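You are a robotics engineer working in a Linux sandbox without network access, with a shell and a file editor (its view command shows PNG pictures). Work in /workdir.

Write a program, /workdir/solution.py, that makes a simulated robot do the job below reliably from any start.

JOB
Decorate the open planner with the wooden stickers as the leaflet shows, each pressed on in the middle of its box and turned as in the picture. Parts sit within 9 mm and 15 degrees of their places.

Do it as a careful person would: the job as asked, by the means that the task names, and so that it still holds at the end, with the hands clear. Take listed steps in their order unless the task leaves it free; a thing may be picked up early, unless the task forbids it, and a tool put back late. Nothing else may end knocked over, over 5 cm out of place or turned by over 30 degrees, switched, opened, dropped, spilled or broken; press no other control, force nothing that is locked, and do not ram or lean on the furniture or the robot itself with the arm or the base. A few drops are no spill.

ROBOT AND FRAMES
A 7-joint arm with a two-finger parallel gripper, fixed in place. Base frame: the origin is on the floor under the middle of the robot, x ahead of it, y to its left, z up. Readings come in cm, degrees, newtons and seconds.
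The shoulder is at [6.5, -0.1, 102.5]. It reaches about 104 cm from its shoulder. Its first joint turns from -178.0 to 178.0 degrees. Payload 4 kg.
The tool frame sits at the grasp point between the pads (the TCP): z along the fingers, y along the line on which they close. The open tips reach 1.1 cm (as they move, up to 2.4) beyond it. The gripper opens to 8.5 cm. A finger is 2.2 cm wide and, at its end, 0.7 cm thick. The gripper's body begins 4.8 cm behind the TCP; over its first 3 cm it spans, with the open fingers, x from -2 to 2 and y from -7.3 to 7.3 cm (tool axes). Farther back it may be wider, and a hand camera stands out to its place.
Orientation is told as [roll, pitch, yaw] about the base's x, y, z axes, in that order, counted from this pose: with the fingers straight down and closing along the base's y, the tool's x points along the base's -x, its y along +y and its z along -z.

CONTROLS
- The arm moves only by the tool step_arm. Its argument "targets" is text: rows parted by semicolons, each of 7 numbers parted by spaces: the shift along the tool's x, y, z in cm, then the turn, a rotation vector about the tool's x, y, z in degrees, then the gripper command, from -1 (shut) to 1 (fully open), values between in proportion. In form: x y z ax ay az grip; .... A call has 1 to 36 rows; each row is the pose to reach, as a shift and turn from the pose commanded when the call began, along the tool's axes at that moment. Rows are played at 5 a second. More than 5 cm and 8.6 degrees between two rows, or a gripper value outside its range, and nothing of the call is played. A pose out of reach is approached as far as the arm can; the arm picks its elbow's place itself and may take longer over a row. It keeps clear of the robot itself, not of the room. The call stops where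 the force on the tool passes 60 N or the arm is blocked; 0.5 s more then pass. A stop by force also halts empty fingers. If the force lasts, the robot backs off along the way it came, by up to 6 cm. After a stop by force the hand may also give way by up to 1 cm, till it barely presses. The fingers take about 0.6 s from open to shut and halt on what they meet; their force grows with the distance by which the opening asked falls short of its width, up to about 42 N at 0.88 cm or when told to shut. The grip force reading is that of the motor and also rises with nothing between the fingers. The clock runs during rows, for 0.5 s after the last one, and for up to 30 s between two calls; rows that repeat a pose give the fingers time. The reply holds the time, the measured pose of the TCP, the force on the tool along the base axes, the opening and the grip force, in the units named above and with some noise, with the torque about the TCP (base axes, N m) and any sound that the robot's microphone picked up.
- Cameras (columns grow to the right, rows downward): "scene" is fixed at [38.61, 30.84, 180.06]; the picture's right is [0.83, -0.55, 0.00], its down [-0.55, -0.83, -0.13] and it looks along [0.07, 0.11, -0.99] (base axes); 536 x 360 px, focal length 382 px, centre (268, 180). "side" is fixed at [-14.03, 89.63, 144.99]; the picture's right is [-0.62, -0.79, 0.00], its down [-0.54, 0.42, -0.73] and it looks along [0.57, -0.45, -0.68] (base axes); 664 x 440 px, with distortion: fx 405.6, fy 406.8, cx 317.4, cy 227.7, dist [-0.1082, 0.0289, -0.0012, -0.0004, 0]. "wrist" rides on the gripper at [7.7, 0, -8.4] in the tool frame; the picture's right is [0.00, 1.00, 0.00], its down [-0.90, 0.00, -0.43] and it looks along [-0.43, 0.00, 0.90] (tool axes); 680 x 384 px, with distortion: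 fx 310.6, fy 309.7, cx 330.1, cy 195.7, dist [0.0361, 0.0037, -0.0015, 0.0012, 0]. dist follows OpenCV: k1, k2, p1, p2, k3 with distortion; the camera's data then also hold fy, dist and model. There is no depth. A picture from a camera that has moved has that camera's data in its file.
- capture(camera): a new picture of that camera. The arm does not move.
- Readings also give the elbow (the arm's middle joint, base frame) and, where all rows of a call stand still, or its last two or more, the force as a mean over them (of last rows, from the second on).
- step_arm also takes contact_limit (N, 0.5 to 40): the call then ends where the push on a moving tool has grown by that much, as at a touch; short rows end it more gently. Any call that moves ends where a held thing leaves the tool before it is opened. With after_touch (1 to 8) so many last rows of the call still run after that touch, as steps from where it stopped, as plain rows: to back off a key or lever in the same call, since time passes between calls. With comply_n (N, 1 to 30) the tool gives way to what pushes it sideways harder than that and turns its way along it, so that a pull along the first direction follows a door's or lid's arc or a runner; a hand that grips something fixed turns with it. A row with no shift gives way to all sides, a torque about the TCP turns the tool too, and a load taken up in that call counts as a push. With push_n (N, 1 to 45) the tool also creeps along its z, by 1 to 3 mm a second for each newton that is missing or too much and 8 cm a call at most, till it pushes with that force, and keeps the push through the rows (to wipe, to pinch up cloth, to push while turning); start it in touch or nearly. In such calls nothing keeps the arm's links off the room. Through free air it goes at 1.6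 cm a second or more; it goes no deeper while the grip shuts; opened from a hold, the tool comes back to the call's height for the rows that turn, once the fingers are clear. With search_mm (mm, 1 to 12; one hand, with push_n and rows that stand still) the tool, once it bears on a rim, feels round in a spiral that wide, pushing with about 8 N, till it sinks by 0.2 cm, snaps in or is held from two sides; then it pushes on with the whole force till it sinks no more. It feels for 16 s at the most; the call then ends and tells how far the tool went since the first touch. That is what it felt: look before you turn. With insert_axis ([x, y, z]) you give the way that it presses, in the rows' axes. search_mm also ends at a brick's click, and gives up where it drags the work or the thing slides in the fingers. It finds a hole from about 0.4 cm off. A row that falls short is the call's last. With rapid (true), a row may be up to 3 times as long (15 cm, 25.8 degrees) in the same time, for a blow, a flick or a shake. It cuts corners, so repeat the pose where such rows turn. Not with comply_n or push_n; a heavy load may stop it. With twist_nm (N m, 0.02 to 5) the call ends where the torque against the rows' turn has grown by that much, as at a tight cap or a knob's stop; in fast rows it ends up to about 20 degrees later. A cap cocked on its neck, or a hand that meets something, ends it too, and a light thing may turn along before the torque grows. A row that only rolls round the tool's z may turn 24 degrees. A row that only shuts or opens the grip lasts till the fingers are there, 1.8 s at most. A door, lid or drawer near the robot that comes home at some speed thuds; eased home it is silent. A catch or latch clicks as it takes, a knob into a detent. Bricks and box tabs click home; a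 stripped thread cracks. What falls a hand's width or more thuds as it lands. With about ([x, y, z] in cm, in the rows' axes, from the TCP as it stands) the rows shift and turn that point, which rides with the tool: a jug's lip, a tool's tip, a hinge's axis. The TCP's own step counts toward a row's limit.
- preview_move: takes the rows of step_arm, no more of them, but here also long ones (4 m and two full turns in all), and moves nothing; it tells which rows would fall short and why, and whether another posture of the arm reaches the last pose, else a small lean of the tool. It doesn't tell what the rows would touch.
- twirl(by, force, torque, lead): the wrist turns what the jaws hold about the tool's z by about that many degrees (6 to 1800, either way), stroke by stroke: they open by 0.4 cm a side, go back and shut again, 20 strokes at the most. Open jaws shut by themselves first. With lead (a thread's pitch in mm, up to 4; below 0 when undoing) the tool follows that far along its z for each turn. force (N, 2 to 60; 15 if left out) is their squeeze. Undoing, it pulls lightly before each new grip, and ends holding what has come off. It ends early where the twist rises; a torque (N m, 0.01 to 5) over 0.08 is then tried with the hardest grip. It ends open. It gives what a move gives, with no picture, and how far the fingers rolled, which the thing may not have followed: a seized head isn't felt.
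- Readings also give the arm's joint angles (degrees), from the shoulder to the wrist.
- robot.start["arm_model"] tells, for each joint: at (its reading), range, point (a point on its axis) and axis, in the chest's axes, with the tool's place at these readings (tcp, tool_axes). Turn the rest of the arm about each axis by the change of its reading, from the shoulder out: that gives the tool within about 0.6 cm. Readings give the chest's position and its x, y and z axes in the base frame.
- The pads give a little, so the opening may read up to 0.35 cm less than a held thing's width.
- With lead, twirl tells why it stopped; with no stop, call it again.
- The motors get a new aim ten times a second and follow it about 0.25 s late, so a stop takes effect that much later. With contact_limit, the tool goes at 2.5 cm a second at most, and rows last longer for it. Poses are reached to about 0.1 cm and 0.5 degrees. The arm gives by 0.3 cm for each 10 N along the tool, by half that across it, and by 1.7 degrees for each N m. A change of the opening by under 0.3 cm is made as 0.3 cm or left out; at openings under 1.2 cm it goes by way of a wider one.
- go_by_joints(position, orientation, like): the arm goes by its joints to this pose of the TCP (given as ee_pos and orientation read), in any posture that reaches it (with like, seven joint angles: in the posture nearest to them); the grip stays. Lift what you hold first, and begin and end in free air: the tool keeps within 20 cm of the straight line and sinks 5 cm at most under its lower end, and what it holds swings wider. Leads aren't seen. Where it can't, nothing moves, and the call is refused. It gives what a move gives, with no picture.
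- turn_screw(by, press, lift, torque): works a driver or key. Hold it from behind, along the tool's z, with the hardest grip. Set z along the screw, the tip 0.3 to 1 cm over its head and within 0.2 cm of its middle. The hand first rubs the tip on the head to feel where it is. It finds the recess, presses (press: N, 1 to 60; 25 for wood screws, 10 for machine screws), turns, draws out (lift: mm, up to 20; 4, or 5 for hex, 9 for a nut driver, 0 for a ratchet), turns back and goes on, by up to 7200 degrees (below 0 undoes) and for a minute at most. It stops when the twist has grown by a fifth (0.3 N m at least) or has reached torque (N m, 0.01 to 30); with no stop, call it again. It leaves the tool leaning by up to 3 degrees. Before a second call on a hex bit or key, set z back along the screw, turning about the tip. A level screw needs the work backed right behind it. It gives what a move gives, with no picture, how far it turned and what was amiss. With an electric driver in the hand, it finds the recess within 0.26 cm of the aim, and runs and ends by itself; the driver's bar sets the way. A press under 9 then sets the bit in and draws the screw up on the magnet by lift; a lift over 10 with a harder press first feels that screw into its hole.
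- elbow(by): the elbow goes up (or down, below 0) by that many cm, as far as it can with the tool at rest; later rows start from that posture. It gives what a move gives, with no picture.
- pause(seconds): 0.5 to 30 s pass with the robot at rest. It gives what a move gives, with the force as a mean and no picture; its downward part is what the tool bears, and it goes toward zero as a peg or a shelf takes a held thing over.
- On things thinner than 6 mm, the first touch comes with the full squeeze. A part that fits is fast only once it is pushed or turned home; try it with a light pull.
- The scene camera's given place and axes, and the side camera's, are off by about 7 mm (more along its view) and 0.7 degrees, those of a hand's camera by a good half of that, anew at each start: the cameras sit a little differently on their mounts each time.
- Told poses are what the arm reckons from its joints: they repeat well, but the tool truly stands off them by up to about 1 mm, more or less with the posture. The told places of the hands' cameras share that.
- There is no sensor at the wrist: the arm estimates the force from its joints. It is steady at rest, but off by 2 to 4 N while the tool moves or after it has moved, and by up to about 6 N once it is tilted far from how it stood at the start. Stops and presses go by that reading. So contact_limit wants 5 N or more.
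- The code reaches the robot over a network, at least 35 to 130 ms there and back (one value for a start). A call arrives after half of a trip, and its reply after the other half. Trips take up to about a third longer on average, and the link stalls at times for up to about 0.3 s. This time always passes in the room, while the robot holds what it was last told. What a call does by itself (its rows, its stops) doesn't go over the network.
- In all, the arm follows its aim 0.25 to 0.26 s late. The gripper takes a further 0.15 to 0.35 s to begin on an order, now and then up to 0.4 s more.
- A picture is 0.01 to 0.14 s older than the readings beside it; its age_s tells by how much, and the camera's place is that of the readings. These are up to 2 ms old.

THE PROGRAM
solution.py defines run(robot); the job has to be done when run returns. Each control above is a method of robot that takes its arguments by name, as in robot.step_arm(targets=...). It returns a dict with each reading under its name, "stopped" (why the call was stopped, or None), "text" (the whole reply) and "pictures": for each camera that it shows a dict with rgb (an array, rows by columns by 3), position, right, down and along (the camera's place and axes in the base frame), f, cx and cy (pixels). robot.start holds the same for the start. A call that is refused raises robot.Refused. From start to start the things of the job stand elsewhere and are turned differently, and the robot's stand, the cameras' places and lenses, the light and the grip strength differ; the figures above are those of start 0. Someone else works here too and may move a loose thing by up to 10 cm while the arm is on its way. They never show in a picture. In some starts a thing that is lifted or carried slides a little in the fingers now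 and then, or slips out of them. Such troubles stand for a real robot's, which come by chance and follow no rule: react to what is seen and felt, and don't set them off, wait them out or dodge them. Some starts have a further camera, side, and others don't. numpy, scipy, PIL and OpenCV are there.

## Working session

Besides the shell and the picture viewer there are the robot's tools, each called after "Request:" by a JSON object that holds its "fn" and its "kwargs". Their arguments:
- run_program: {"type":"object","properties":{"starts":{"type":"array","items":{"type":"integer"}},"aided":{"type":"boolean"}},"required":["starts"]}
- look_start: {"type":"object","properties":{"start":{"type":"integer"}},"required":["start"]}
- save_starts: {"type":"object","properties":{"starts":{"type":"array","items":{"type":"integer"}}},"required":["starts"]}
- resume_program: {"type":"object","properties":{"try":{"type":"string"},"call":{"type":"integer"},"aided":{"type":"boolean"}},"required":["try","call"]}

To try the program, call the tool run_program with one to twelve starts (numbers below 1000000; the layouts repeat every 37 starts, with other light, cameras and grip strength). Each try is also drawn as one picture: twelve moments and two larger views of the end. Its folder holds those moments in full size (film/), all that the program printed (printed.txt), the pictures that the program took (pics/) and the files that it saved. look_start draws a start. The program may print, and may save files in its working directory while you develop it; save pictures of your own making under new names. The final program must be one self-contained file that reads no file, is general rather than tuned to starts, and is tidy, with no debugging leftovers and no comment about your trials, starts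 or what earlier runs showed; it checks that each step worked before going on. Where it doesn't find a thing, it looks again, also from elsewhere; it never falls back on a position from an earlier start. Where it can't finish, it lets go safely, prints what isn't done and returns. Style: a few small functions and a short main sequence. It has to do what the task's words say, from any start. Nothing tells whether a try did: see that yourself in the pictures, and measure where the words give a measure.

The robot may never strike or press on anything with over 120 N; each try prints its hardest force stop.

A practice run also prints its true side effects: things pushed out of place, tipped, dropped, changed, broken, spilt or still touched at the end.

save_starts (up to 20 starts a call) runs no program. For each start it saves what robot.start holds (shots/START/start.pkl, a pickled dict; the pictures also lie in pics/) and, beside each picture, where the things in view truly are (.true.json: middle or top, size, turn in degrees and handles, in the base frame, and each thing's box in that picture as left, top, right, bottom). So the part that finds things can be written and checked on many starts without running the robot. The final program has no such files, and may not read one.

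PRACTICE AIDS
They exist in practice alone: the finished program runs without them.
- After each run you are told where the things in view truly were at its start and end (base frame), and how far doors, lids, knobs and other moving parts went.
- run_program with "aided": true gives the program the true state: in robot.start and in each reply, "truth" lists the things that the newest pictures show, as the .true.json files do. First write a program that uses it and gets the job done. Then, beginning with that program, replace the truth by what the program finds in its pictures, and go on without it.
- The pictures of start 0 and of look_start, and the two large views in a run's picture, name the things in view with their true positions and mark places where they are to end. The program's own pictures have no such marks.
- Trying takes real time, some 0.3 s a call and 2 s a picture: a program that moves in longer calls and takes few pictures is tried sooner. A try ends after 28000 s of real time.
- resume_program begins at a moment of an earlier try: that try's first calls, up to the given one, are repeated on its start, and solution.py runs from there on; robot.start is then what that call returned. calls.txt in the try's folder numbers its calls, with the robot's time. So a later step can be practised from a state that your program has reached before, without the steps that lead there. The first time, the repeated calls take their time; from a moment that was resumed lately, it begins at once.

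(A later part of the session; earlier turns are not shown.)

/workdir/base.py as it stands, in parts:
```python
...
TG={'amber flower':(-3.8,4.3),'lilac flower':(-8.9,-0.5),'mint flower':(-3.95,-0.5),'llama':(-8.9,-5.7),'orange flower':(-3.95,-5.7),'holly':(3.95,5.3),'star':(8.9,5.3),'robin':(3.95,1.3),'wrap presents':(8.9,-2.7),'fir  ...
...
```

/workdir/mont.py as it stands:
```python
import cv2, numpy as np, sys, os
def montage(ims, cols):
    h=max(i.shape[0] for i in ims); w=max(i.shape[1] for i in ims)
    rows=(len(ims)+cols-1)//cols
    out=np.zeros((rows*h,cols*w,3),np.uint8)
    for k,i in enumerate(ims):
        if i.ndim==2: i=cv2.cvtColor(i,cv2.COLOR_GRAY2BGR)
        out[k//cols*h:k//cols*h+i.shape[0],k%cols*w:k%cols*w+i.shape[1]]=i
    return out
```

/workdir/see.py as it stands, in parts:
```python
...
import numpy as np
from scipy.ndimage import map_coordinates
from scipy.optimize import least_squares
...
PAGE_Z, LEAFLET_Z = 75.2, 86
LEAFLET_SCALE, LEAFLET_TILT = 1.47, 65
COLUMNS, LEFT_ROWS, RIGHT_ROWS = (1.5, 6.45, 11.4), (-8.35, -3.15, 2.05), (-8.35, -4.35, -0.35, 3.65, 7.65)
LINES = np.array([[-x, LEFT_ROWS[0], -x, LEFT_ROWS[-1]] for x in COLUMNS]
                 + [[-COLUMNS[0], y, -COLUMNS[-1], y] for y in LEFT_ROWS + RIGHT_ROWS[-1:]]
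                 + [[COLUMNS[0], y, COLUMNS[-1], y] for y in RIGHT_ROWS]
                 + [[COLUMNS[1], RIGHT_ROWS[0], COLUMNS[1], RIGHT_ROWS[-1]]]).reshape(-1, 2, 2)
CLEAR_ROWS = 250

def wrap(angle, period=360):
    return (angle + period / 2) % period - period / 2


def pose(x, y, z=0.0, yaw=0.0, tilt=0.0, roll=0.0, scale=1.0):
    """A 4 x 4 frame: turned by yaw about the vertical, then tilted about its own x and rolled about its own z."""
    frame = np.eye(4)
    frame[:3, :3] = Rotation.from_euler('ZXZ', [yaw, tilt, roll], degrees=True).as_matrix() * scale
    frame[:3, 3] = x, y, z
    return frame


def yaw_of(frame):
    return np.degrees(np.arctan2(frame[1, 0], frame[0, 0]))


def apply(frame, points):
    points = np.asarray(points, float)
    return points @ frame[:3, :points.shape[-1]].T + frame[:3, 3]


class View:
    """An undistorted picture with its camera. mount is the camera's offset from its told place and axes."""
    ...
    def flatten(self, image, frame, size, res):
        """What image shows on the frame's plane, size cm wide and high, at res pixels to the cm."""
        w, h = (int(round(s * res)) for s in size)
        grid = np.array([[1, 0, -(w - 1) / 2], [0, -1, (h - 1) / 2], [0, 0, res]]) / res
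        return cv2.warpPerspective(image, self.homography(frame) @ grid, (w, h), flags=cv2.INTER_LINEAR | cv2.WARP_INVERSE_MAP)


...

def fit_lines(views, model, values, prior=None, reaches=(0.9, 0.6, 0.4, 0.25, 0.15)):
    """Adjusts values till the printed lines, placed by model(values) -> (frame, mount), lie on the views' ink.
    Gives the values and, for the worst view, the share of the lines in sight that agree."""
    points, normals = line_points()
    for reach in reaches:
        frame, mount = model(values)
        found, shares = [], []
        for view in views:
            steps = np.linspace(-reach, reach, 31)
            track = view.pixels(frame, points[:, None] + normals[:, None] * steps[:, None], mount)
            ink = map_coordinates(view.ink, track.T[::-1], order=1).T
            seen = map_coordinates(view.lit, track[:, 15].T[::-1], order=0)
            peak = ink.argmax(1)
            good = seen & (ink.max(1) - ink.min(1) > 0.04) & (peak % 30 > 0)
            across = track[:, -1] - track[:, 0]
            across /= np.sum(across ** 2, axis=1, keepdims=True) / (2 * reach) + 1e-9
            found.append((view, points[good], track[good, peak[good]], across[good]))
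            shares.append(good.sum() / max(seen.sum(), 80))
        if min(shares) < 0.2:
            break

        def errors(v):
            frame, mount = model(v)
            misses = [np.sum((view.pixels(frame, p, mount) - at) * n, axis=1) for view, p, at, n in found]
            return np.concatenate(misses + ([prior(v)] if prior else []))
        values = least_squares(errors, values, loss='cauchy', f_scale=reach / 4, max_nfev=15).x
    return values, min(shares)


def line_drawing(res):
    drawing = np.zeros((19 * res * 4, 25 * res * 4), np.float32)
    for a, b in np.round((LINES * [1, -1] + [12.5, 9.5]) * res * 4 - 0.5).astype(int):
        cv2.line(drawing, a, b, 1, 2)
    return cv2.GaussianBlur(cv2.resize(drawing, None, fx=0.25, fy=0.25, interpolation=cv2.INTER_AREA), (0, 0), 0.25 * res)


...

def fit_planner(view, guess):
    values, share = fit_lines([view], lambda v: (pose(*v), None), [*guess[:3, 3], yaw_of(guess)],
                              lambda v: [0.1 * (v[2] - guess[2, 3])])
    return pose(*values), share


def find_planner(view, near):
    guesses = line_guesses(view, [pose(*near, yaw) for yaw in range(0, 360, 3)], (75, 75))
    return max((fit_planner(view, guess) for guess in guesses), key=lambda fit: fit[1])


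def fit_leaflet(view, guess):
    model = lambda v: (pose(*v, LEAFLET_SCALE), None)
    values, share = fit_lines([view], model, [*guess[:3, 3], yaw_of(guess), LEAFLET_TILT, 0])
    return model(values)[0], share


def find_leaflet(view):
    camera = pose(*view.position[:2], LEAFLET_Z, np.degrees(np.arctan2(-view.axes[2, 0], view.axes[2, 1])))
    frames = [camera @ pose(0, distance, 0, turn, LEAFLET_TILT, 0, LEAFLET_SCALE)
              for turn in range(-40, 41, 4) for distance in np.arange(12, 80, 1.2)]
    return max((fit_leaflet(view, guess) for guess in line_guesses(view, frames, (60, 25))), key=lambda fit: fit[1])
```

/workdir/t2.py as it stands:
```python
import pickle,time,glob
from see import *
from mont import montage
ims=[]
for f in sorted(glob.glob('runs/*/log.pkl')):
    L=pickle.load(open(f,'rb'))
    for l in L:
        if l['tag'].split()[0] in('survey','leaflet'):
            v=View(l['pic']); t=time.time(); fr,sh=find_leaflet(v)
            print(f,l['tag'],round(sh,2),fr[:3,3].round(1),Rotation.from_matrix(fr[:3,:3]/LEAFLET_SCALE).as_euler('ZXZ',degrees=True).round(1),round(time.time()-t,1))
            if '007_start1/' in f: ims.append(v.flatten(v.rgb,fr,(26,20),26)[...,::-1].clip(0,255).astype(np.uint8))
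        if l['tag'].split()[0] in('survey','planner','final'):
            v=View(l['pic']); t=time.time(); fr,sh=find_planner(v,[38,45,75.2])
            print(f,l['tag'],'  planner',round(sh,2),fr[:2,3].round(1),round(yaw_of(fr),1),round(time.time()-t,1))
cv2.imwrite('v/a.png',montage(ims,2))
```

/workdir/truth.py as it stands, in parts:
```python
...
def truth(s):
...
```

```bash
cd /workdir && python3 - <<'EOF'
s=open('see.py').read()
a=s.index('def line_drawing'); b=s.index('def fit_planner')
s=s[:a]+'''class Pattern:
    """A flat picture to look for: its channels, the mask of what counts, and its pixels to the cm."""

    def __init__(self, image, mask, res, noise):
        self.mask, self.res, self.noise = mask.astype(np.float32), res, noise
        image = np.atleast_3d(image)
        self.kernel = ((image - image[mask].mean(0)) * mask[..., None]).astype(np.float32)
        self.kernel /= np.linalg.norm(self.kernel)

    def match(self, view, image, frame, leeway):
        """The best correlation within leeway (x, y) of the frame, and the frame shifted there."""
        size = np.array(self.mask.shape[::-1]) / self.res + 2 * np.array(leeway)
        flat = np.atleast_3d(view.flatten(image, frame, size, self.res))
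        sums = lambda values, kernel=self.mask: cv2.matchTemplate(values, kernel, cv2.TM_CCORR)
        count = self.mask.sum()
        spread = sums(np.sum(flat ** 2, 2)) - sum(sums(channel) ** 2 for channel in cv2.split(flat)) / count
        scores = sums(flat, self.kernel) / np.sqrt(np.maximum(spread, 0) + count * self.noise ** 2)
        _, score, _, (u, v) = cv2.minMaxLoc(scores)
        return score, frame @ pose((u - (scores.shape[1] - 1) / 2) / self.res, ((scores.shape[0] - 1) / 2 - v) / self.res)


def line_pattern(res=4):
    drawing = np.zeros((19 * res * 4, 25 * res * 4), np.float32)
    for a, b in np.round((np.concatenate([LINES, BINDING]) * [1, -1] + [12.5, 9.5]) * res * 4 - 0.5).astype(int):
        cv2.line(drawing, a, b, 1, 2)
    drawing = cv2.resize(drawing, None, fx=0.25, fy=0.25, interpolation=cv2.INTER_AREA)
    mask = cv2.dilate(drawing, np.ones((5, 5))) > 0
    return Pattern(cv2.GaussianBlur(drawing, (0, 0), 0.8), mask, res, 0.01)


def line_guesses(view, frames, leeway, count=8):
    """The likeliest places of the printed lines near these trial frames."""
    pattern, ink = line_pattern(), cv2.GaussianBlur(np.minimum(view.ink, 0.12), (0, 0), 1.5)
    guesses = sorted((pattern.match(view, ink, frame, leeway) for frame in frames), key=lambda guess: -guess[0])
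    if DEBUG: print([round(g[0],2) for g in guesses[:count]])
    return [frame for _, frame in guesses[:count]]


'''+s[b:]
s=s.replace("CLEAR_ROWS = 250","""DISCS = np.linspace(-7.8, 7.8, 7)
BINDING = np.array([[0, -8.8, 0, 8.8]] + [[-1.1, y, 1.1, y] for y in DISCS]).reshape(-1, 2, 2)
DEBUG=False
CLEAR_ROWS = 250""")
s=s.replace("1.47, 65","1.42, 60").replace("(75, 75))","(25, 25))").replace("(60, 25))","(18, 1.5))")
s=s.replace("reaches=(0.9, 0.6, 0.4, 0.25, 0.15)","reaches=(0.8, 0.6, 0.4, 0.25, 0.2)")
s=s.replace("peak = ink.argmax(1)","peak = (ink * (1 - 0.6 * (steps / reach) ** 2)).argmax(1)")
s=s.replace("(ink.max(1) - ink.min(1) > 0.04) & (peak % 30 > 0)","(ink[np.arange(len(peak)), peak] - np.minimum(ink[:, 0], ink[:, -1]) > 0.04) & (abs(peak - 15) < 10)")
s=s.replace("LEAFLET_TILT, 0])\n","LEAFLET_TILT, 0],\n                              lambda v: 0.1 * (v[4:] - [LEAFLET_TILT, 0]))\n")
open('see.py','w').write(s)
EOF
sed -i 's/^ims=\[\]/ims=[]; import see; see.DEBUG=False/' t2.py; python3 t2.py
```

```text
runs/004_start30/log.pkl leaflet 1.0 [61.3 59.5 86.4] [-43.3  60.1   0.2] 3.3
runs/004_start30/log.pkl leaflet 1.0 [61.3 59.5 86.3] [-43.3  60.2   0.2] 3.4
runs/004_start30/log.pkl planner   planner 1.0 [40.4 43.4] -149.4 0.6
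runs/004_start30/log.pkl planner   planner 0.97 [40.4 43.4] -149.3 0.5
runs/004_start30/log.pkl planner   planner 1.0 [40.1 43.5] -149.3 0.6
runs/004_start30/log.pkl planner   planner 0.98 [40.1 43.5] -149.3 0.6
runs/004_start30/log.pkl planner   planner 0.98 [40.3 43.8] -149.4 0.6
runs/004_start30/log.pkl planner   planner 0.99 [40.3 43.8] -149.4 0.5
runs/006_start18/log.pkl survey 1.0 [62.8 68.8 87. ] [-39.2  60.2   0.3] 3.3
runs/006_start18/log.pkl survey   planner 0.94 [45.7 50.9] -29.4 0.5
runs/006_start30/log.pkl survey 1.0 [60.8 59.3 86.1] [-42.9  60.1  -0. ] 3.4
runs/006_start30/log.pkl survey   planner 0.99 [40.2 43.5] -149.2 0.5
runs/006_start30/log.pkl leaflet far 1.0 [60.9 59.4 86. ] [-43.1  59.6   0.1] 3.3
runs/006_start30/log.pkl leaflet top 0.98 [60.9 59.4 86. ] [-43.1  59.7   0.1] 3.3
runs/006_start30/log.pkl leaflet low 1.0 [60.9 59.5 86. ] [-43.1  59.8   0. ] 3.2
runs/006_start30/log.pkl planner   planner 1.0 [40.2 43.4] -149.3 0.5
runs/006_start30/log.pkl planner   planner 1.0 [40.5 43.4] -149.3 0.5
runs/006_start30/log.pkl planner   planner 1.0 [40.2 43.8] -149.3 0.5
runs/006_start30/log.pkl planner   planner 1.0 [40.1 43.4] -149.3 0.5
runs/006_start30/log.pkl final   planner 0.98 [40.2 43.3] -148.4 0.4
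runs/007_start1/log.pkl survey 0.97 [62.4 58.5 86.8] [-53.5  60.3   0. ] 3.4
runs/007_start1/log.pkl survey   planner 0.88 [32.4 28.6] -152.7 0.6
runs/007_start1/log.pkl leaflet far 1.0 [62.2 58.4 86.7] [-53.7  60.1   0.1] 3.4
runs/007_start1/log.pkl leaflet top 0.96 [62.2 58.4 86.7] [-53.7  60.    0.1] 3.4
runs/007_start1/log.pkl leaflet low 1.0 [62.2 58.4 86.7] [-53.6  59.8   0.1] 3.3
runs/007_start1/log.pkl planner   planner 1.0 [41.2 40.5] 27.3 0.5
runs/007_start1/log.pkl planner   planner 1.0 [41.4 41.1] 27.3 0.5
runs/007_start1/log.pkl planner   planner 0.93 [40.2 40.8] 27.3 0.5
runs/007_start1/log.pkl planner   planner 1.0 [41.1 40.5] 27.2 0.5
runs/007_start1/log.pkl final   planner 0.98 [41.2 40.5] 27.4 0.5
runs/007_start18/log.pkl survey 0.99 [62.9 68.7 87. ] [-39.3  60.4   0.2] 3.2
runs/007_start18/log.pkl survey   planner 0.83 [45.7 50.8] -29.5 0.5
runs/007_start2/log.pkl survey 1.0 [57.2 63.3 86.5] [-47.2  60.3  -0.1] 3.3
runs/007_start2/log.pkl survey   planner 0.63 [35.7 48.6] -111.3 0.5
runs/007_start3/log.pkl survey 0.99 [64.2 68.2 86.3] [-58.5  60.2   0.3] 3.4
runs/007_start3/log.pkl survey   planner 0.87 [44.6 46.1] 143.9 0.5
runs/007_start30/log.pkl survey 1.0 [60.8 59.4 86. ] [-42.9  60.   -0.1] 3.3
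runs/007_start30/log.pkl survey   planner 0.92 [40.2 43.5] -149.2 0.5
runs/007_start30/log.pkl leaflet far 1.0 [60.9 59.4 86. ] [-43.2  59.9   0.1] 3.2
runs/007_start30/log.pkl leaflet top 0.98 [60.9 59.4 86. ] [-43.3  59.7   0.2] 3.2
runs/007_start30/log.pkl leaflet low 1.0 [60.9 59.5 86. ] [-43.1  59.7   0. ] 3.1
runs/007_start30/log.pkl planner   planner 1.0 [40.2 43.4] -149.3 0.5
runs/007_start30/log.pkl planner   planner 1.0 [40.5 43.4] -149.3 0.5
runs/007_start30/log.pkl planner   planner 1.0 [40.1 43.8] -149.3 0.5
runs/007_start30/log.pkl planner   planner 1.0 [40.1 43.4] -149.3 0.5
runs/007_start30/log.pkl final   planner 1.0 [40.4 43.1] -148.0 0.4
runs/007_start36/log.pkl survey 0.96 [63.5 69.  87.1] [-50.1  59.9  -0.3] 3.1
runs/007_start36/log.pkl survey   planner 0.53 [47.1 51.6] -31.6 0.5
```

```bash
cd /workdir && cat >> see.py <<'EOF'


def drawings(view, leaflet, res=20):
    """The stickers that this view shows whole on the leaflet: (place on the planner, picture, mask) for each."""
    size = 24.4, 18
    flat = cv2.GaussianBlur(view.flatten(view.rgb, leaflet, size, res), (0, 0), 0.6) + 1
    paper = cv2.morphologyEx(cv2.medianBlur(flat, 5), cv2.MORPH_CLOSE, np.ones((4 * res, 4 * res)))
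    dark = (1 - flat / cv2.blur(paper, (res, res))).max(2)
    dark -= np.median(dark)
    lines = np.zeros(dark.shape, np.uint8)
    for a, b in np.round((LINES * [1, -1] + np.divide(size, 2)) * res - 0.5).astype(int):
        cv2.line(lines, a, b, 1)
    marks = (dark > 0.38 * np.median(dark[lines > 0])) & (cv2.dilate(lines, np.ones((7, 7))) == 0)
    return flat, dark, marks
EOF
cat > t5.py <<'EOF'
import pickle
from see import *
from mont import montage
ims=[]
for run in ('007_start1','007_start30'):
  L=pickle.load(open(f'runs/{run}/log.pkl','rb'))
  for i in (2,3):
    v=View(L[i]['pic']); f,sh=find_leaflet(v)
    flat,dark,marks=drawings(v,f)
    ims+=[flat[...,::-1].clip(0,255).astype(np.uint8),(dark*600).clip(0,255).astype(np.uint8),marks.astype(np.uint8)*255]
cv2.imwrite('v/a.png',montage(ims,3))
EOF
python3 t5.py
```

```text
(no output)
```

View /workdir/v/a.png

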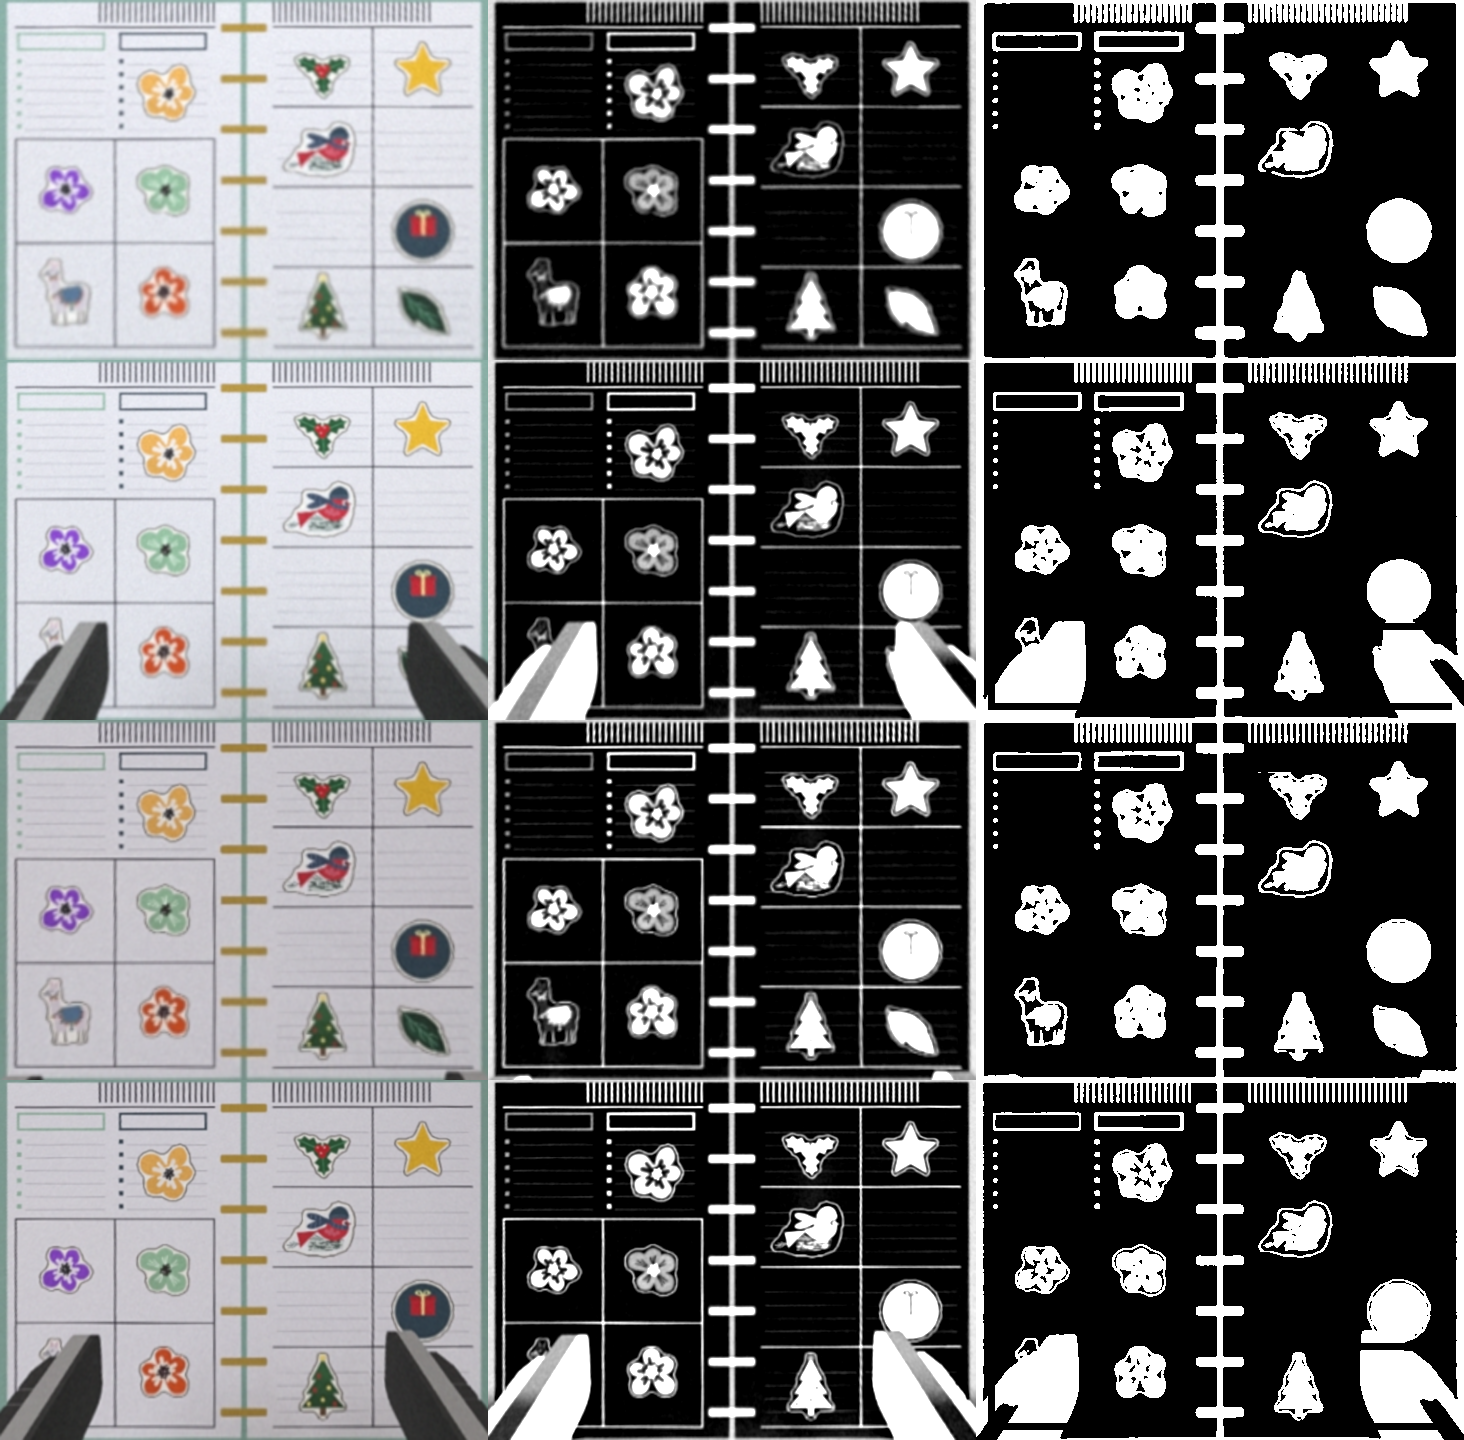

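```bash
cd /workdir && cat > arm.py <<'EOF'


DOWN = np.diag([-1.0, 1, -1])
TIP, WRIST, ARM_REACH = 2.33, 33.3, 72.8
SIGHT = np.array([-0.26, 0, 0.966])
MAX_TURN = 160


class Arm:
    """Moves the point between the fingertips. The tool has a yaw, and may lean away from the shoulder."""

    def __init__(self, robot):
        self.robot, self.state, self.grip, self.mount = robot, robot.start, 1.0, np.zeros(6)
        self.shoulder = np.add(robot.start['chest position'], [*robot.start['arm_model']['point'][0][:2], 0])
        self.camera = (robot.start['pictures']['wrist']['position'] - self.tip) @ self.axes

    @property
    def axes(self):
        return Rotation.from_euler('xyz', self.state['orientation'], degrees=True).as_matrix() @ DOWN

    @property
    def tip(self):
        return self.state['ee_pos'] + TIP * self.axes[:, 2]

    def bearing(self, point):
        return np.degrees(np.arctan2(point[1] - self.shoulder[1], point[0] - self.shoulder[0]))

    def turn(self, point, yaw):
        """The wrist's roll that gives this yaw at this point."""
        return wrap(yaw - self.bearing(point) + 180)

    def attitude(self, point, turn, lean):
        return Rotation.from_euler('ZYZ', [self.bearing(point), -lean, turn - 180], degrees=True).as_matrix() @ DOWN

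    def reaches(self, point, lean=0):
        return np.linalg.norm(point - WRIST * self.attitude(point, 0, lean)[:, 2] - self.shoulder) <= ARM_REACH

    def least_lean(self, point):
        return next((lean for lean in np.arange(0, 60, 0.5) if self.reaches(point, lean)), 60)

    def play(self, rows, **options):
        """Plays rows of shift and turn with the present grip; tells whether they ran to their end."""
        targets = '; '.join(' '.join(f'{value:.3f}' for value in (*row, self.grip)) for row in rows)
        self.state = self.robot.step_arm(targets=targets, **options)
        return not self.state['stopped']

    def move(self, point, turn=None, lean=None, step=4.0):
        """Goes straight to the point, with the arm in one upright plane all the way."""
        point = np.asarray(point, float)
        while True:
            start, axes = self.tip, self.axes
            local = pose(0, 0, 0, -self.bearing(start))[:3, :3] @ axes
            lean_now = np.degrees(np.arctan2(local[0, 2], -local[2, 2]))
            turn_now = wrap(yaw_of(self.attitude(start, 0, lean_now).T @ axes) * -1)
            now = np.array([*start, turn_now, lean_now])
            goal = np.array([*point, turn_now if turn is None else turn, self.least_lean(point) if lean is None else lean])
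            swing = np.hypot(abs(goal[3] - now[3]) + abs(wrap(self.bearing(point) - self.bearing(start))), goal[4] - now[4])
            count = int(max(np.linalg.norm(point - start) / step, swing / 7.5)) + 1
            rows = []
            for *at, at_turn, at_lean in np.linspace(now, goal, count + 1)[1:21]:
                attitude = self.attitude(at, at_turn, at_lean)
                rows.append([*(at - TIP * attitude[:, 2] - self.state['ee_pos']) @ axes,
                             *Rotation.from_matrix(axes.T @ attitude).as_rotvec(degrees=True)])
            if not self.play(rows) or count <= 20:
                return not self.state['stopped'] and np.linalg.norm(self.tip - point) < 0.6

    def look(self):
        return View(self.robot.capture(camera='wrist')['pictures']['wrist'], self.mount)

    def look_at(self, point, distance, turn=0, lean=0):
        """A picture with the point in the middle of what the fingers leave clear."""
        for lean in range(lean, 80, 2):
            tip = np.asarray(point, float)
            for _ in range(4):
                tip = point - self.attitude(tip, turn, lean) @ (SIGHT * distance + self.camera)
            if self.reaches(tip, lean):
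                break
        self.move(tip, turn, lean)
        return self.look()
EOF
cat > dev.py <<'EOF'


import pickle, time
class Rec:
    def __init__(s, robot):
        s.r=robot; s.start=robot.start; s.Refused=robot.Refused; s.log=[]; s.truth={}; s.tag=''; s.last=robot.start; s.note(robot.start)
    def note(s,rep):
        for t in (rep.get('truth') or []):
            s.truth[t['name']]=t
    def step_arm(s,**kw):
        s.last=r=s.r.step_arm(**kw); s.note(r); return r
    def go_by_joints(s,**kw):
        s.last=r=s.r.go_by_joints(**kw); s.note(r); return r
    def pause(s,**kw):
        s.last=r=s.r.pause(**kw); s.note(r); return r
    def capture(s,camera):
        r=s.r.capture(camera=camera); s.note(r)
        import sys
        f=sys._getframe(1); names=[]
        while f and f.f_code.co_name!='run': names.append(f.f_code.co_name); f=f.f_back
        s.log.append(dict(tag=s.tag,stack=names,pic=r['pictures'][camera],truth=dict(s.truth),seen=[t['name'] for t in r.get('truth') or []],state={k:v for k,v in s.last.items() if k not in('pictures','text','truth')}))
        return r
    def dump(s):
        pickle.dump(s.log,open('log.pkl','wb'))
EOF
cat > collect.py <<'EOF'


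def run(robot):
    rec=Rec(robot)
    try: job(rec)
    finally: rec.dump()
def job(rec):
    arm=Arm(rec)
    def chk(tag):
        j=rec.last['joint angles']
        if abs(j[2])>8 or abs(j[4])>8 or rec.last['stopped']: print(' posture',tag,j,rec.last['stopped'])
    scene=View(rec.start['pictures']['scene'])
    hit=scene.position+scene.axes[2]*(PAGE_Z-scene.position[2])/scene.axes[2,2]
    out=pose(0,0,0,arm.bearing(hit))[:3,0]
    rec.tag='overview'; v=arm.look_at(hit+out*8,42,0,25); chk('over')
    P,sh=find_planner(v,hit+out*8); print('planner',round(sh,2),P[:3,3].round(1),round(yaw_of(P)))
    out=pose(0,0,0,arm.bearing(P[:3,3]))[:3,0]
    rec.tag='survey'; v=arm.look_at(P[:3,3]+out*22+[0,0,6],50,0,60); chk('survey')
    Lf,sh=find_leaflet(v); print('leaflet',round(sh,2),Lf[:3,3].round(1),round(yaw_of(Lf)))
    rec.tag='leaflet whole'; arm.look_at(apply(Lf,[0,-0.3]),34,0,65); chk('whole')
    rec.tag='leaflet top'; arm.look_at(apply(Lf,[0,3]),25,0,65); chk('top')
    rec.tag='leaflet low'; arm.look_at(apply(Lf,[0,-4]),25,0,60); chk('low')
    for d,turn,lean in ((32,0,55),(27,0,5),(27,110,0),(27,-110,0)):
        rec.tag='planner'; arm.look_at(P[:3,3],d,turn,lean); chk(f'planner {turn} {lean}')
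    for n,k in (('short sticker board','star'),('long sticker board','holly')):
        side=-1 if k=='star' else 1
        c=P[:3,3]+side*np.array([-out[1],out[0],0])*28
        rec.tag='side '+n; arm.look_at(c,38,0,10); chk(n)
        if n not in rec.truth: print('no',n); continue
        B=rec.truth[n]; rec.tag='board '+n
        arm.look_at(np.array(B['centre']),26,wrap(arm.turn(B['centre'],B['yaw']+90),180),0); chk(n)
    print(rec.last['t'])
EOF
sed -i 's/shares.append(good.sum() \/ max(seen.sum(), 80))/shares.append(good.sum() \/ max(seen.sum(), least * len(points)))/; s/prior=None, reaches=/prior=None, least=0.8, reaches=/' see.py
cat see.py arm.py dev.py collect.py > solution.py; python3 -c "import solution"
```

```text
(no output)
```

Request:
{"fn": "run_program", "kwargs": {"starts": [1,24], "aided": true}}

```text
start 1: the program ran to its end; ended at 46 s after 28 calls; force stops 0; side effects: none; picture: runs/012_start1/film.png
truly, at the start (base frame, cm): open planner middle [41.0, 41.1, 75.2], turned 27.0 degrees; wooden robin sticker middle [6.2, 61.2, 76.0], turned -33.0 degrees; wooden mint flower sticker middle [11.9, 56.2, 76.0], turned -49.0 degrees; wooden fir tree sticker middle [17.9, 51.5, 76.0], turned -36.0 degrees; wooden orange flower sticker middle [11.8, 67.5, 76.0], turned -45.0 degrees; wooden holly sticker middle [17.3, 62.4, 76.0], turned -30.0 degrees; wooden llama sticker middle [23.2, 57.8, 76.0], turned -43.0 degrees; wooden leaf sticker middle [49.0, 19.8, 76.0], turned -30.0 degrees; wooden wrap presents sticker middle [55.0, 15.3, 76.0], turned -46.0 degrees; wooden lilac flower sticker middle [61.0, 10.7, 76.0], turned -33.0 degrees; wooden star sticker middle [54.2, 26.6, 76.0], turned -42.0 degrees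; wooden amber flower sticker middle [60.0, 22.0, 76.0], turned -27.0 degrees; short sticker board middle [57.5, 18.6, 74.9], turned -37.0 degrees; sticker leaflet middle [64.7, 61.0, 87.3], turned -54.0 degrees
truly, at the end (base frame, cm): open planner middle [41.0, 41.1, 75.2], turned 27.0 degrees; wooden robin sticker middle [6.2, 61.2, 76.0], turned -33.0 degrees; wooden mint flower sticker middle [11.9, 56.2, 76.0], turned -49.0 degrees; wooden fir tree sticker middle [17.9, 51.5, 76.0], turned -36.0 degrees; wooden orange flower sticker middle [11.8, 67.5, 76.0], turned -45.0 degrees; wooden holly sticker middle [17.3, 62.4, 76.0], turned -30.0 degrees; wooden llama sticker middle [23.2, 57.8, 76.0], turned -43.0 degrees; wooden leaf sticker middle [49.0, 19.8, 76.0], turned -30.0 degrees; wooden wrap presents sticker middle [55.0, 15.3, 76.0], turned -46.0 degrees; wooden lilac flower sticker middle [61.0, 10.7, 76.0], turned -33.0 degrees; wooden star sticker middle [54.2, 26.6, 76.0], turned -42.0 degrees; wooden amber flower sticker middle [60.0, 22.0, 76.0], turned -27.0 degrees; long sticker board middle [14.7, 59.4, 74.9], turned -40.0 degrees
 posture over [61.3, 7.6, 9.0, 101.9, -2.3, 45.9, 2.5] None
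planner 0.91 [41.2 40.5 75.9] 27
 posture survey [34.7, -6.8, -12.1, 142.0, 10.1, -15.7, -9.7] None
leaflet 0.96 [62.4 58.5 86.8] -53
 posture whole [34.6, 28.8, -14.7, 129.8, -6.5, -43.6, 10.4] None
 posture top [36.6, 37.5, -12.9, 113.8, -7.2, -36.4, 12.5] None
 posture low [37.3, 42.2, -12.8, 120.5, -7.0, -42.2, 12.1] None
 posture planner 0 55 [27.2, 38.3, -27.0, 145.0, -11.9, -59.4, 19.3] None
 posture planner 0 5 [61.9, 30.5, 20.3, 88.6, -12.4, 58.2, 10.8] None
 posture planner -110 0 [74.5, 41.4, 46.5, 77.7, -30.2, 73.3, -87.1] None
 posture short sticker board [37.3, 32.0, 29.4, 67.7, -17.0, 74.6, 11.7] None
 posture short sticker board [30.9, 37.9, 20.7, 79.0, -14.0, 65.4, 44.1] None
 posture long sticker board [82.1, 30.4, 10.4, 67.6, -5.9, 72.5, 4.3] None
 posture long sticker board [89.8, 44.7, 16.3, 64.7, -12.0, 72.1, -24.0] None
45.6

start 24: the program ran to its end; ended at 45 s after 27 calls; force stops 0; side effects: none; picture: runs/012_start24/film.png
truly, at the start (base frame, cm): open planner middle [35.1, 57.0, 75.2], turned -144.0 degrees; wooden robin sticker middle [1.8, 75.8, 76.0], turned -46.0 degrees; wooden mint flower sticker middle [6.3, 69.7, 76.0], turned -62.0 degrees; wooden fir tree sticker middle [11.1, 63.9, 76.0], turned -49.0 degrees; wooden orange flower sticker middle [8.6, 80.8, 76.0], turned -58.0 degrees; wooden holly sticker middle [12.9, 74.6, 76.0], turned -43.0 degrees; wooden llama sticker middle [17.7, 68.9, 76.0], turned -56.0 degrees; wooden leaf sticker middle [46.2, 29.9, 76.0], turned -38.0 degrees; wooden wrap presents sticker middle [51.5, 24.6, 76.0], turned -54.0 degrees; wooden lilac flower sticker middle [56.8, 19.3, 76.0], turned -41.0 degrees; wooden star sticker middle [52.2, 35.9, 76.0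], turned -50.0 degrees; wooden amber flower sticker middle [57.4, 30.6, 76.0], turned -35.0 degrees; long sticker board middle [9.7, 72.2, 74.9], turned -53.0 degrees
truly, at the end (base frame, cm): open planner middle [35.1, 57.0, 75.2], turned -144.0 degrees; wooden robin sticker middle [1.8, 75.8, 76.0], turned -46.0 degrees; wooden mint flower sticker middle [6.3, 69.7, 76.0], turned -62.0 degrees; wooden fir tree sticker middle [11.1, 63.9, 76.0], turned -49.0 degrees; wooden orange flower sticker middle [8.6, 80.8, 76.0], turned -58.0 degrees; wooden holly sticker middle [12.9, 74.6, 76.0], turned -43.0 degrees; wooden llama sticker middle [17.7, 68.9, 76.0], turned -56.0 degrees; wooden leaf sticker middle [46.2, 29.9, 76.0], turned -38.0 degrees; wooden wrap presents sticker middle [51.5, 24.6, 76.0], turned -54.0 degrees; wooden lilac flower sticker middle [56.8, 19.3, 76.0], turned -41.0 degrees; wooden star sticker middle [52.2, 35.9, 76.0], turned -50.0 degrees; wooden amber flower sticker middle [57.4, 30.6, 76.0], turned -35.0 degrees; long sticker board middle [9.7, 72.2, 74.9], turned -53.0 degrees
 posture over [76.8, -0.5, 17.2, 110.7, -0.1, 44.6, 0.1] None
planner 0.89 [35.1 57.  74.8] -144
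 posture survey [44.1, 9.9, -21.4, 128.7, -12.6, -18.5, 14.1] None
leaflet 1.0 [57.1 70.6 86. ] -39
 posture whole [41.9, 33.9, -16.6, 119.1, -8.4, -37.4, 14.5] None
 posture top [44.5, 43.3, -14.1, 102.0, -9.6, -30.3, 16.4] None
 posture low [44.5, 46.9, -14.1, 109.2, -8.4, -36.0, 15.8] None
 posture planner 0 55 [38.1, 39.9, -31.6, 145.1, -14.8, -59.3, 23.4] None
 posture planner 0 5 [74.5, 45.3, 25.0, 64.2, -19.3, 69.7, 12.0] None
 posture planner -110 0 [77.8, 55.5, 42.3, 47.8, -33.7, 86.0, -94.3] None
 posture short sticker board [48.2, 46.7, 26.8, 41.6, -20.6, 84.6, 8.6] None
 posture short sticker board [43.7, 39.5, 26.1, 77.0, -17.8, 67.3, 28.8] None
 posture long sticker board [91.1, 46.8, 14.6, 39.7, -11.4, 84.8, 4.9] None
 posture long sticker board [92.1, 61.8, 20.7, 28.8, -18.6, 86.8, -45.1] None
44.5
```

```bash
cd /workdir && cat > show.py <<'EOF'
import pickle,sys,cv2,numpy as np
from mont import montage
L=pickle.load(open(f'runs/{sys.argv[1]}/log.pkl','rb'))
idx=[int(a) for a in sys.argv[4:]] or range(len(L)); sc=float(sys.argv[3])
ims=[]
for i in idx:
    im=cv2.resize(L[i]['pic']['rgb'][...,::-1],None,fx=sc,fy=sc,interpolation=cv2.INTER_AREA).copy()
    cv2.putText(im,f"{i} {L[i]['tag']} {'/'.join(L[i]['stack'][1:4])}",(4,14),0,0.45,(0,0,255),1); ims.append(im)
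cv2.imwrite('v/a.png',montage(ims,int(sys.argv[2])))
EOF
python3 show.py 012_start24 3 0.7
```

```text
(no output)
```

View /workdir/v/a.png

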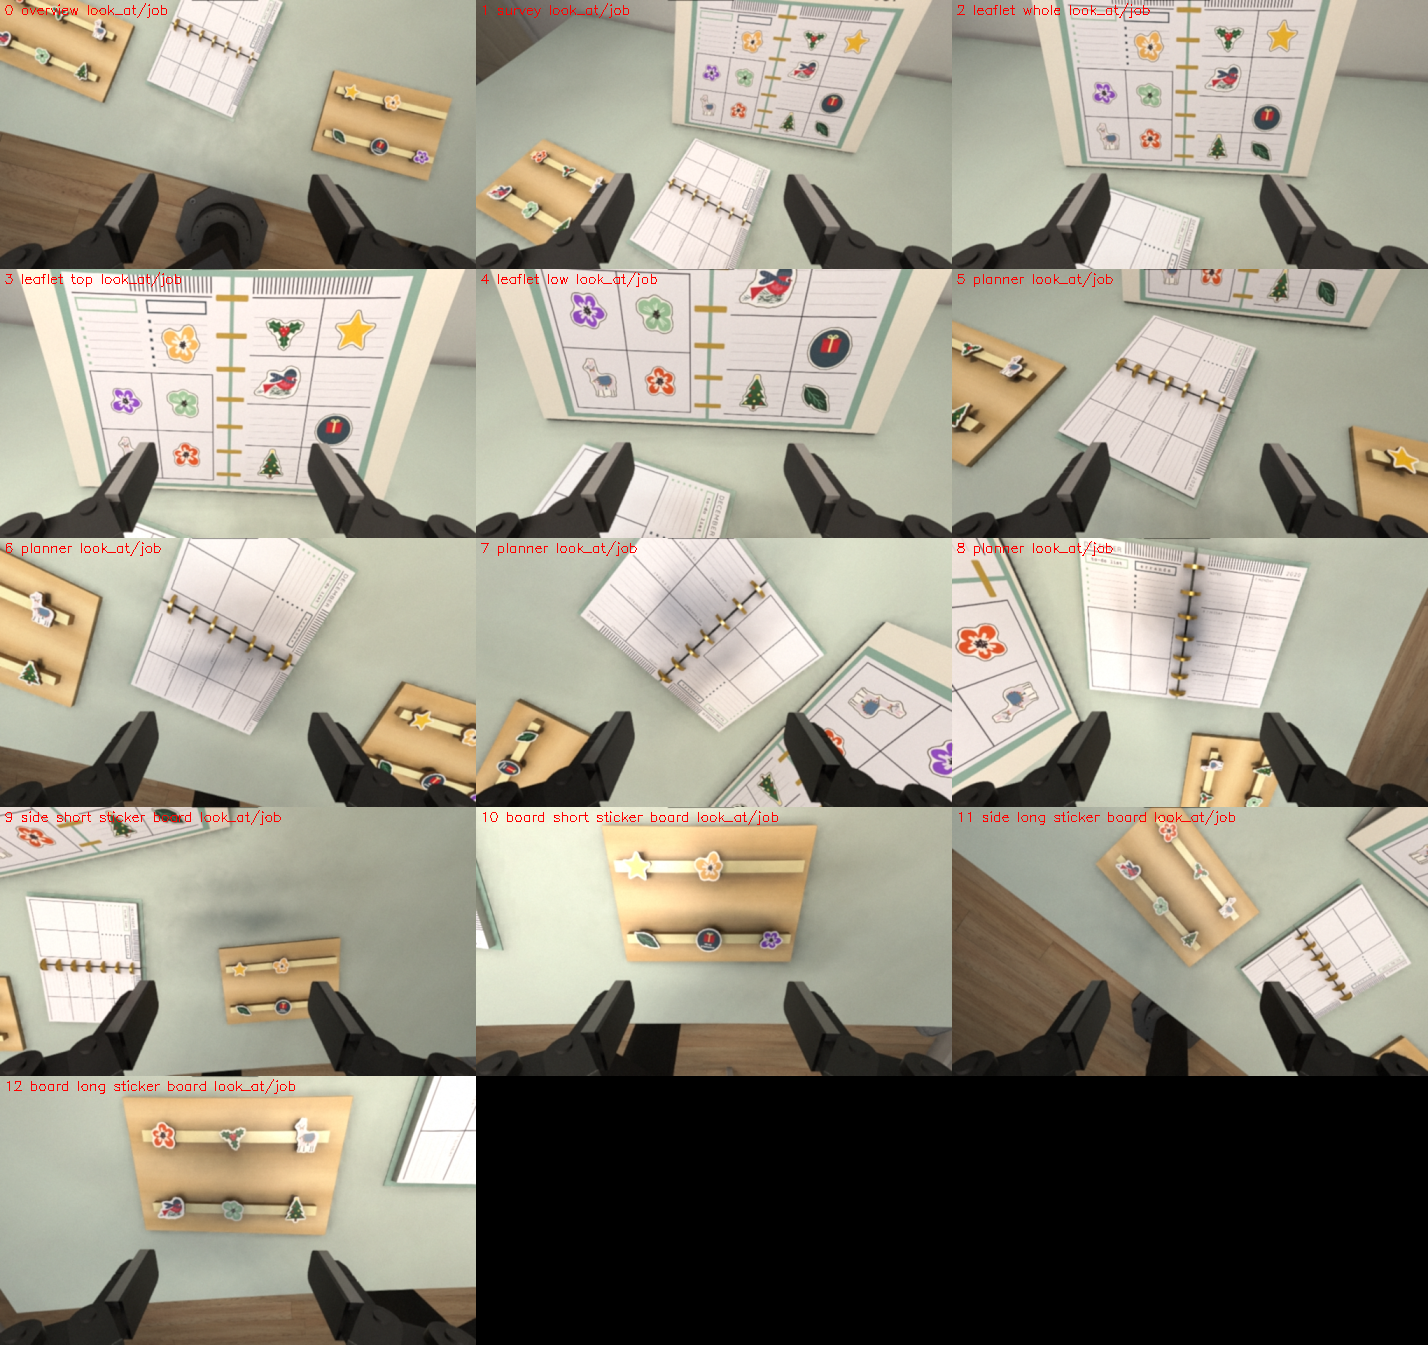

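```bash
cd /workdir && python3 - <<'EOF'
s=open('see.py').read()
a=s.index('def drawings')
s=s[:a]+'''def drawings(view, leaflet, res=20):
    """The stickers drawn on the leaflet: for each its place on the planner, and its picture and mask about that place."""
    size = np.array([24.4, 18])
    flat = cv2.GaussianBlur(view.flatten(view.rgb, leaflet, size, res), (0, 0), 0.6) + 1
    paper = cv2.morphologyEx(cv2.medianBlur(flat, 5), cv2.MORPH_CLOSE, np.ones((4 * res, 4 * res)))
    dark = (1 - flat / cv2.blur(paper, (res, res))).max(2)
    dark -= np.median(dark)
    lines = draw(LINES, size, res) > 0
    printed = cv2.dilate(draw(np.concatenate([LINES, BINDING]), size, res), np.ones((7, 9))) > 0
    marks = (dark > 0.4 * np.median(dark[lines])) & ~printed
    marks[:, abs(np.arange(marks.shape[1]) / res - size[0] / 2) < COLUMNS[0]] = False
    marks = cv2.morphologyEx(marks.astype(np.uint8), cv2.MORPH_CLOSE, np.ones((3, 3)))
    for contour in cv2.findContours(marks, cv2.RETR_EXTERNAL, cv2.CHAIN_APPROX_NONE)[0]:
        mask = cv2.drawContours(np.zeros_like(marks), [contour], 0, 1, cv2.FILLED)
        mask = cv2.morphologyEx(mask, cv2.MORPH_CLOSE, cv2.getStructuringElement(cv2.MORPH_ELLIPSE, (9, 9)))
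        mask = cv2.morphologyEx(binary_fill_holes(mask).astype(np.uint8), cv2.MORPH_OPEN, np.ones((3, 3)))
        x, y, w, h = cv2.boundingRect(mask)
        if min(w, h) > 1.5 * res and max(w, h) < 4.8 * res and mask.sum() > 0.3 * w * h:
            yield pose((x + w / 2) / res - size[0] / 2, size[1] / 2 - (y + h / 2) / res), mask[y:y + h, x:x + w]


def draw(lines, size, res):
    drawing = np.zeros(np.round(np.multiply(size, res)).astype(int)[::-1], np.float32)
    for a, b in np.round((lines * [1, -1] + np.divide(size, 2)) * res - 0.5).astype(int):
        cv2.line(drawing, a, b, 1)
    return drawing
'''
s=s.replace("from scipy.ndimage import map_coordinates","from scipy.ndimage import binary_fill_holes, map_coordinates")
open('see.py','w').write(s)
EOF
cat > t6.py <<'EOF'
import pickle,sys
from see import *
from base import TG
from mont import montage
def name_of(p): return min(TG,key=lambda k:np.hypot(*(p[:2,3]-TG[k])))
def feat(rgb,mode):
    if mode=='rgb': return rgb
    if mode=='chroma':
        g=rgb.mean(2,keepdims=True); return g+2.5*(rgb-g)
    if mode=='log': return np.log(np.maximum(rgb,0)+25)*100
    if mode=='logc':
        l=np.log(np.maximum(rgb,0)+25)*100; g=l.mean(2,keepdims=True); return g+2*(l-g)
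res=12
data=[]
for run,li in (('007_start1',2),('012_start1',2),('012_start24',2),('007_start30',2)):
    L=pickle.load(open(f'runs/{run}/log.pkl','rb'))
    v=View(L[li]['pic']); f,sh=find_leaflet(v); D=list(drawings(v,f))
    print(run,len(D),[(name_of(p),p[:2,3].round(2).tolist(),np.array(m.shape[::-1]).tolist()) for p,m in D] if run=='012_start24' else '')
    data.append((run,L,v,f,D))
for mode in ('rgb','chroma','log','logc'):
  for er in (0,1,2):
    R={}
    for run,L,v,f,D in data:
        for p,m in D:
            k=name_of(p); n=f'wooden {k} sticker'; size=np.array(m.shape[::-1])/20
            t=v.flatten(feat(v.rgb,mode),f@p,size,res); mk=cv2.resize(m.astype(np.float32),t.shape[1::-1],interpolation=cv2.INTER_AREA)>0.5
            if er: mk=cv2.erode(mk.astype(np.uint8),cv2.getStructuringElement(cv2.MORPH_CROSS,(3,3)),iterations=er,borderValue=0)>0
            pat=Pattern(t,mk,res,8)
            for l in L:
                if not(l['tag']=='hover '+k or l['tag']=='placed '+k or (l['tag'].startswith('board') and n in l['seen'])): continue
                T=l['truth'][n]
                if T['tilt']>10: continue
                w=l.setdefault('v',None) or View(l['pic']); l['v']=w; im=feat(w.rgb,mode)
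                sc=[]
                for d in range(0,360,12):
                    s,fr=pat.match(w,im,pose(*T['centre'][:2],T['centre'][2]+0.22,T['yaw']+d),(1.5,1.5)); sc.append(s)
                sc=np.array(sc)
                R.setdefault(k,[]).append((sc[0],sc[0]-sc[3:-2].max()))
    print(mode,er,' '.join(f"{k[:5]} {np.min(r,0)[0]:.2f}/{np.min(r,0)[1]:+.2f}" for k,r in sorted(R.items())))
EOF
python3 t6.py
```

```text
007_start1 11 
012_start1 11 
012_start24 11 [('leaf', [8.98, -6.55], [55, 52]), ('fir tree', [3.95, -6.28], [50, 69]), ('orange flower', [-4.0, -5.6], [52, 54]), ('llama', [-8.95, -5.6], [54, 68]), ('wrap presents', [8.93, -2.55], [65, 64]), ('lilac flower', [-8.88, -0.47], [55, 49]), ('mint flower', [-4.05, -0.53], [56, 53]), ('robin', [3.78, 1.53], [75, 59]), ('amber flower', [-3.88, 4.35], [61, 60]), ('holly', [3.93, 5.2], [57, 48]), ('star', [8.95, 5.55], [58, 56])]
007_start30 11 
rgb 0 amber 0.00/+0.00 fir t 0.00/+0.00 holly 0.00/+0.00 leaf 0.00/+0.00 lilac 0.00/+0.00 llama 0.00/+0.00 mint  0.00/+0.00 orang 0.00/+0.00 robin 0.00/+0.00 star 0.00/-0.05 wrap  0.00/+0.00
rgb 1 amber 0.00/+0.00 fir t 0.00/+0.00 holly 0.00/+0.00 leaf 0.00/+0.00 lilac 0.00/+0.00 llama 0.00/+0.00 mint  0.00/+0.00 orang 0.00/+0.00 robin 0.00/+0.00 star 0.00/-0.02 wrap  0.00/+0.00
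rgb 2 amber 0.00/+0.00 fir t 0.00/+0.00 holly 0.00/+0.00 leaf 0.00/+0.00 lilac 0.00/+0.00 llama 0.00/+0.00 mint  0.00/+0.00 orang 0.00/+0.00 robin 0.00/+0.00 star 0.00/-0.03 wrap  0.00/+0.00
chroma 0 amber 0.00/+0.00 fir t 0.00/+0.00 holly 0.00/+0.00 leaf 0.00/+0.00 lilac 0.00/+0.00 llama 0.00/+0.00 mint  0.00/+0.00 orang 0.00/+0.00 robin 0.00/+0.00 star 0.00/-0.01 wrap  0.00/+0.00
chroma 1 amber 0.00/+0.00 fir t 0.00/+0.00 holly 0.00/+0.00 leaf 0.00/+0.00 lilac 0.00/+0.00 llama 0.00/+0.00 mint  0.00/+0.00 orang 0.00/+0.00 robin 0.00/+0.00 star 0.00/-0.02 wrap  0.00/+0.00
chroma 2 amber 0.00/+0.00 fir t 0.00/+0.00 holly 0.00/+0.00 leaf 0.00/+0.00 lilac 0.00/+0.00 llama 0.00/+0.00 mint  0.00/+0.00 orang 0.00/+0.00 robin 0.00/+0.00 star 0.00/-0.04 wrap  0.00/+0.00
log 0 amber 0.00/+0.00 fir t 0.00/+0.00 holly 0.00/+0.00 leaf 0.00/+0.00 lilac 0.00/+0.00 llama 0.00/+0.00 mint  0.00/+0.00 orang 0.00/+0.00 robin 0.00/+0.00 star 0.00/-0.04 wrap  0.00/+0.00
log 1 amber 0.00/+0.00 fir t 0.00/+0.00 holly 0.00/+0.00 leaf 0.00/+0.00 lilac 0.00/+0.00 llama 0.00/+0.00 mint  0.00/+0.00 orang 0.00/+0.00 robin 0.00/+0.00 star 0.00/-0.02 wrap  0.00/+0.00
log 2 amber 0.00/+0.00 fir t 0.00/+0.00 holly 0.00/+0.00 leaf 0.00/+0.00 lilac 0.00/+0.00 llama 0.00/+0.00 mint  0.00/+0.00 orang 0.00/+0.00 robin 0.00/+0.00 star 0.00/-0.03 wrap  0.00/+0.00
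logc 0 amber 0.00/+0.00 fir t 0.00/+0.00 holly 0.00/+0.00 leaf 0.00/+0.00 lilac 0.00/+0.00 llama 0.00/+0.00 mint  0.00/+0.00 orang 0.00/+0.00 robin 0.00/+0.00 star 0.00/-0.03 wrap  0.00/+0.00
logc 1 amber 0.00/+0.00 fir t 0.00/+0.00 holly 0.00/+0.00 leaf 0.00/+0.00 lilac 0.00/+0.00 llama 0.00/+0.00 mint  0.00/+0.00 orang 0.00/+0.00 robin 0.00/+0.00 star 0.00/-0.02 wrap  0.00/+0.00
logc 2 amber 0.00/+0.00 fir t 0.00/+0.00 holly 0.00/+0.00 leaf 0.00/+0.00 lilac 0.00/+0.00 llama 0.00/+0.00 mint  0.00/+0.00 orang 0.00/+0.00 robin 0.00/+0.00 star 0.00/-0.03 wrap  0.00/+0.00
```

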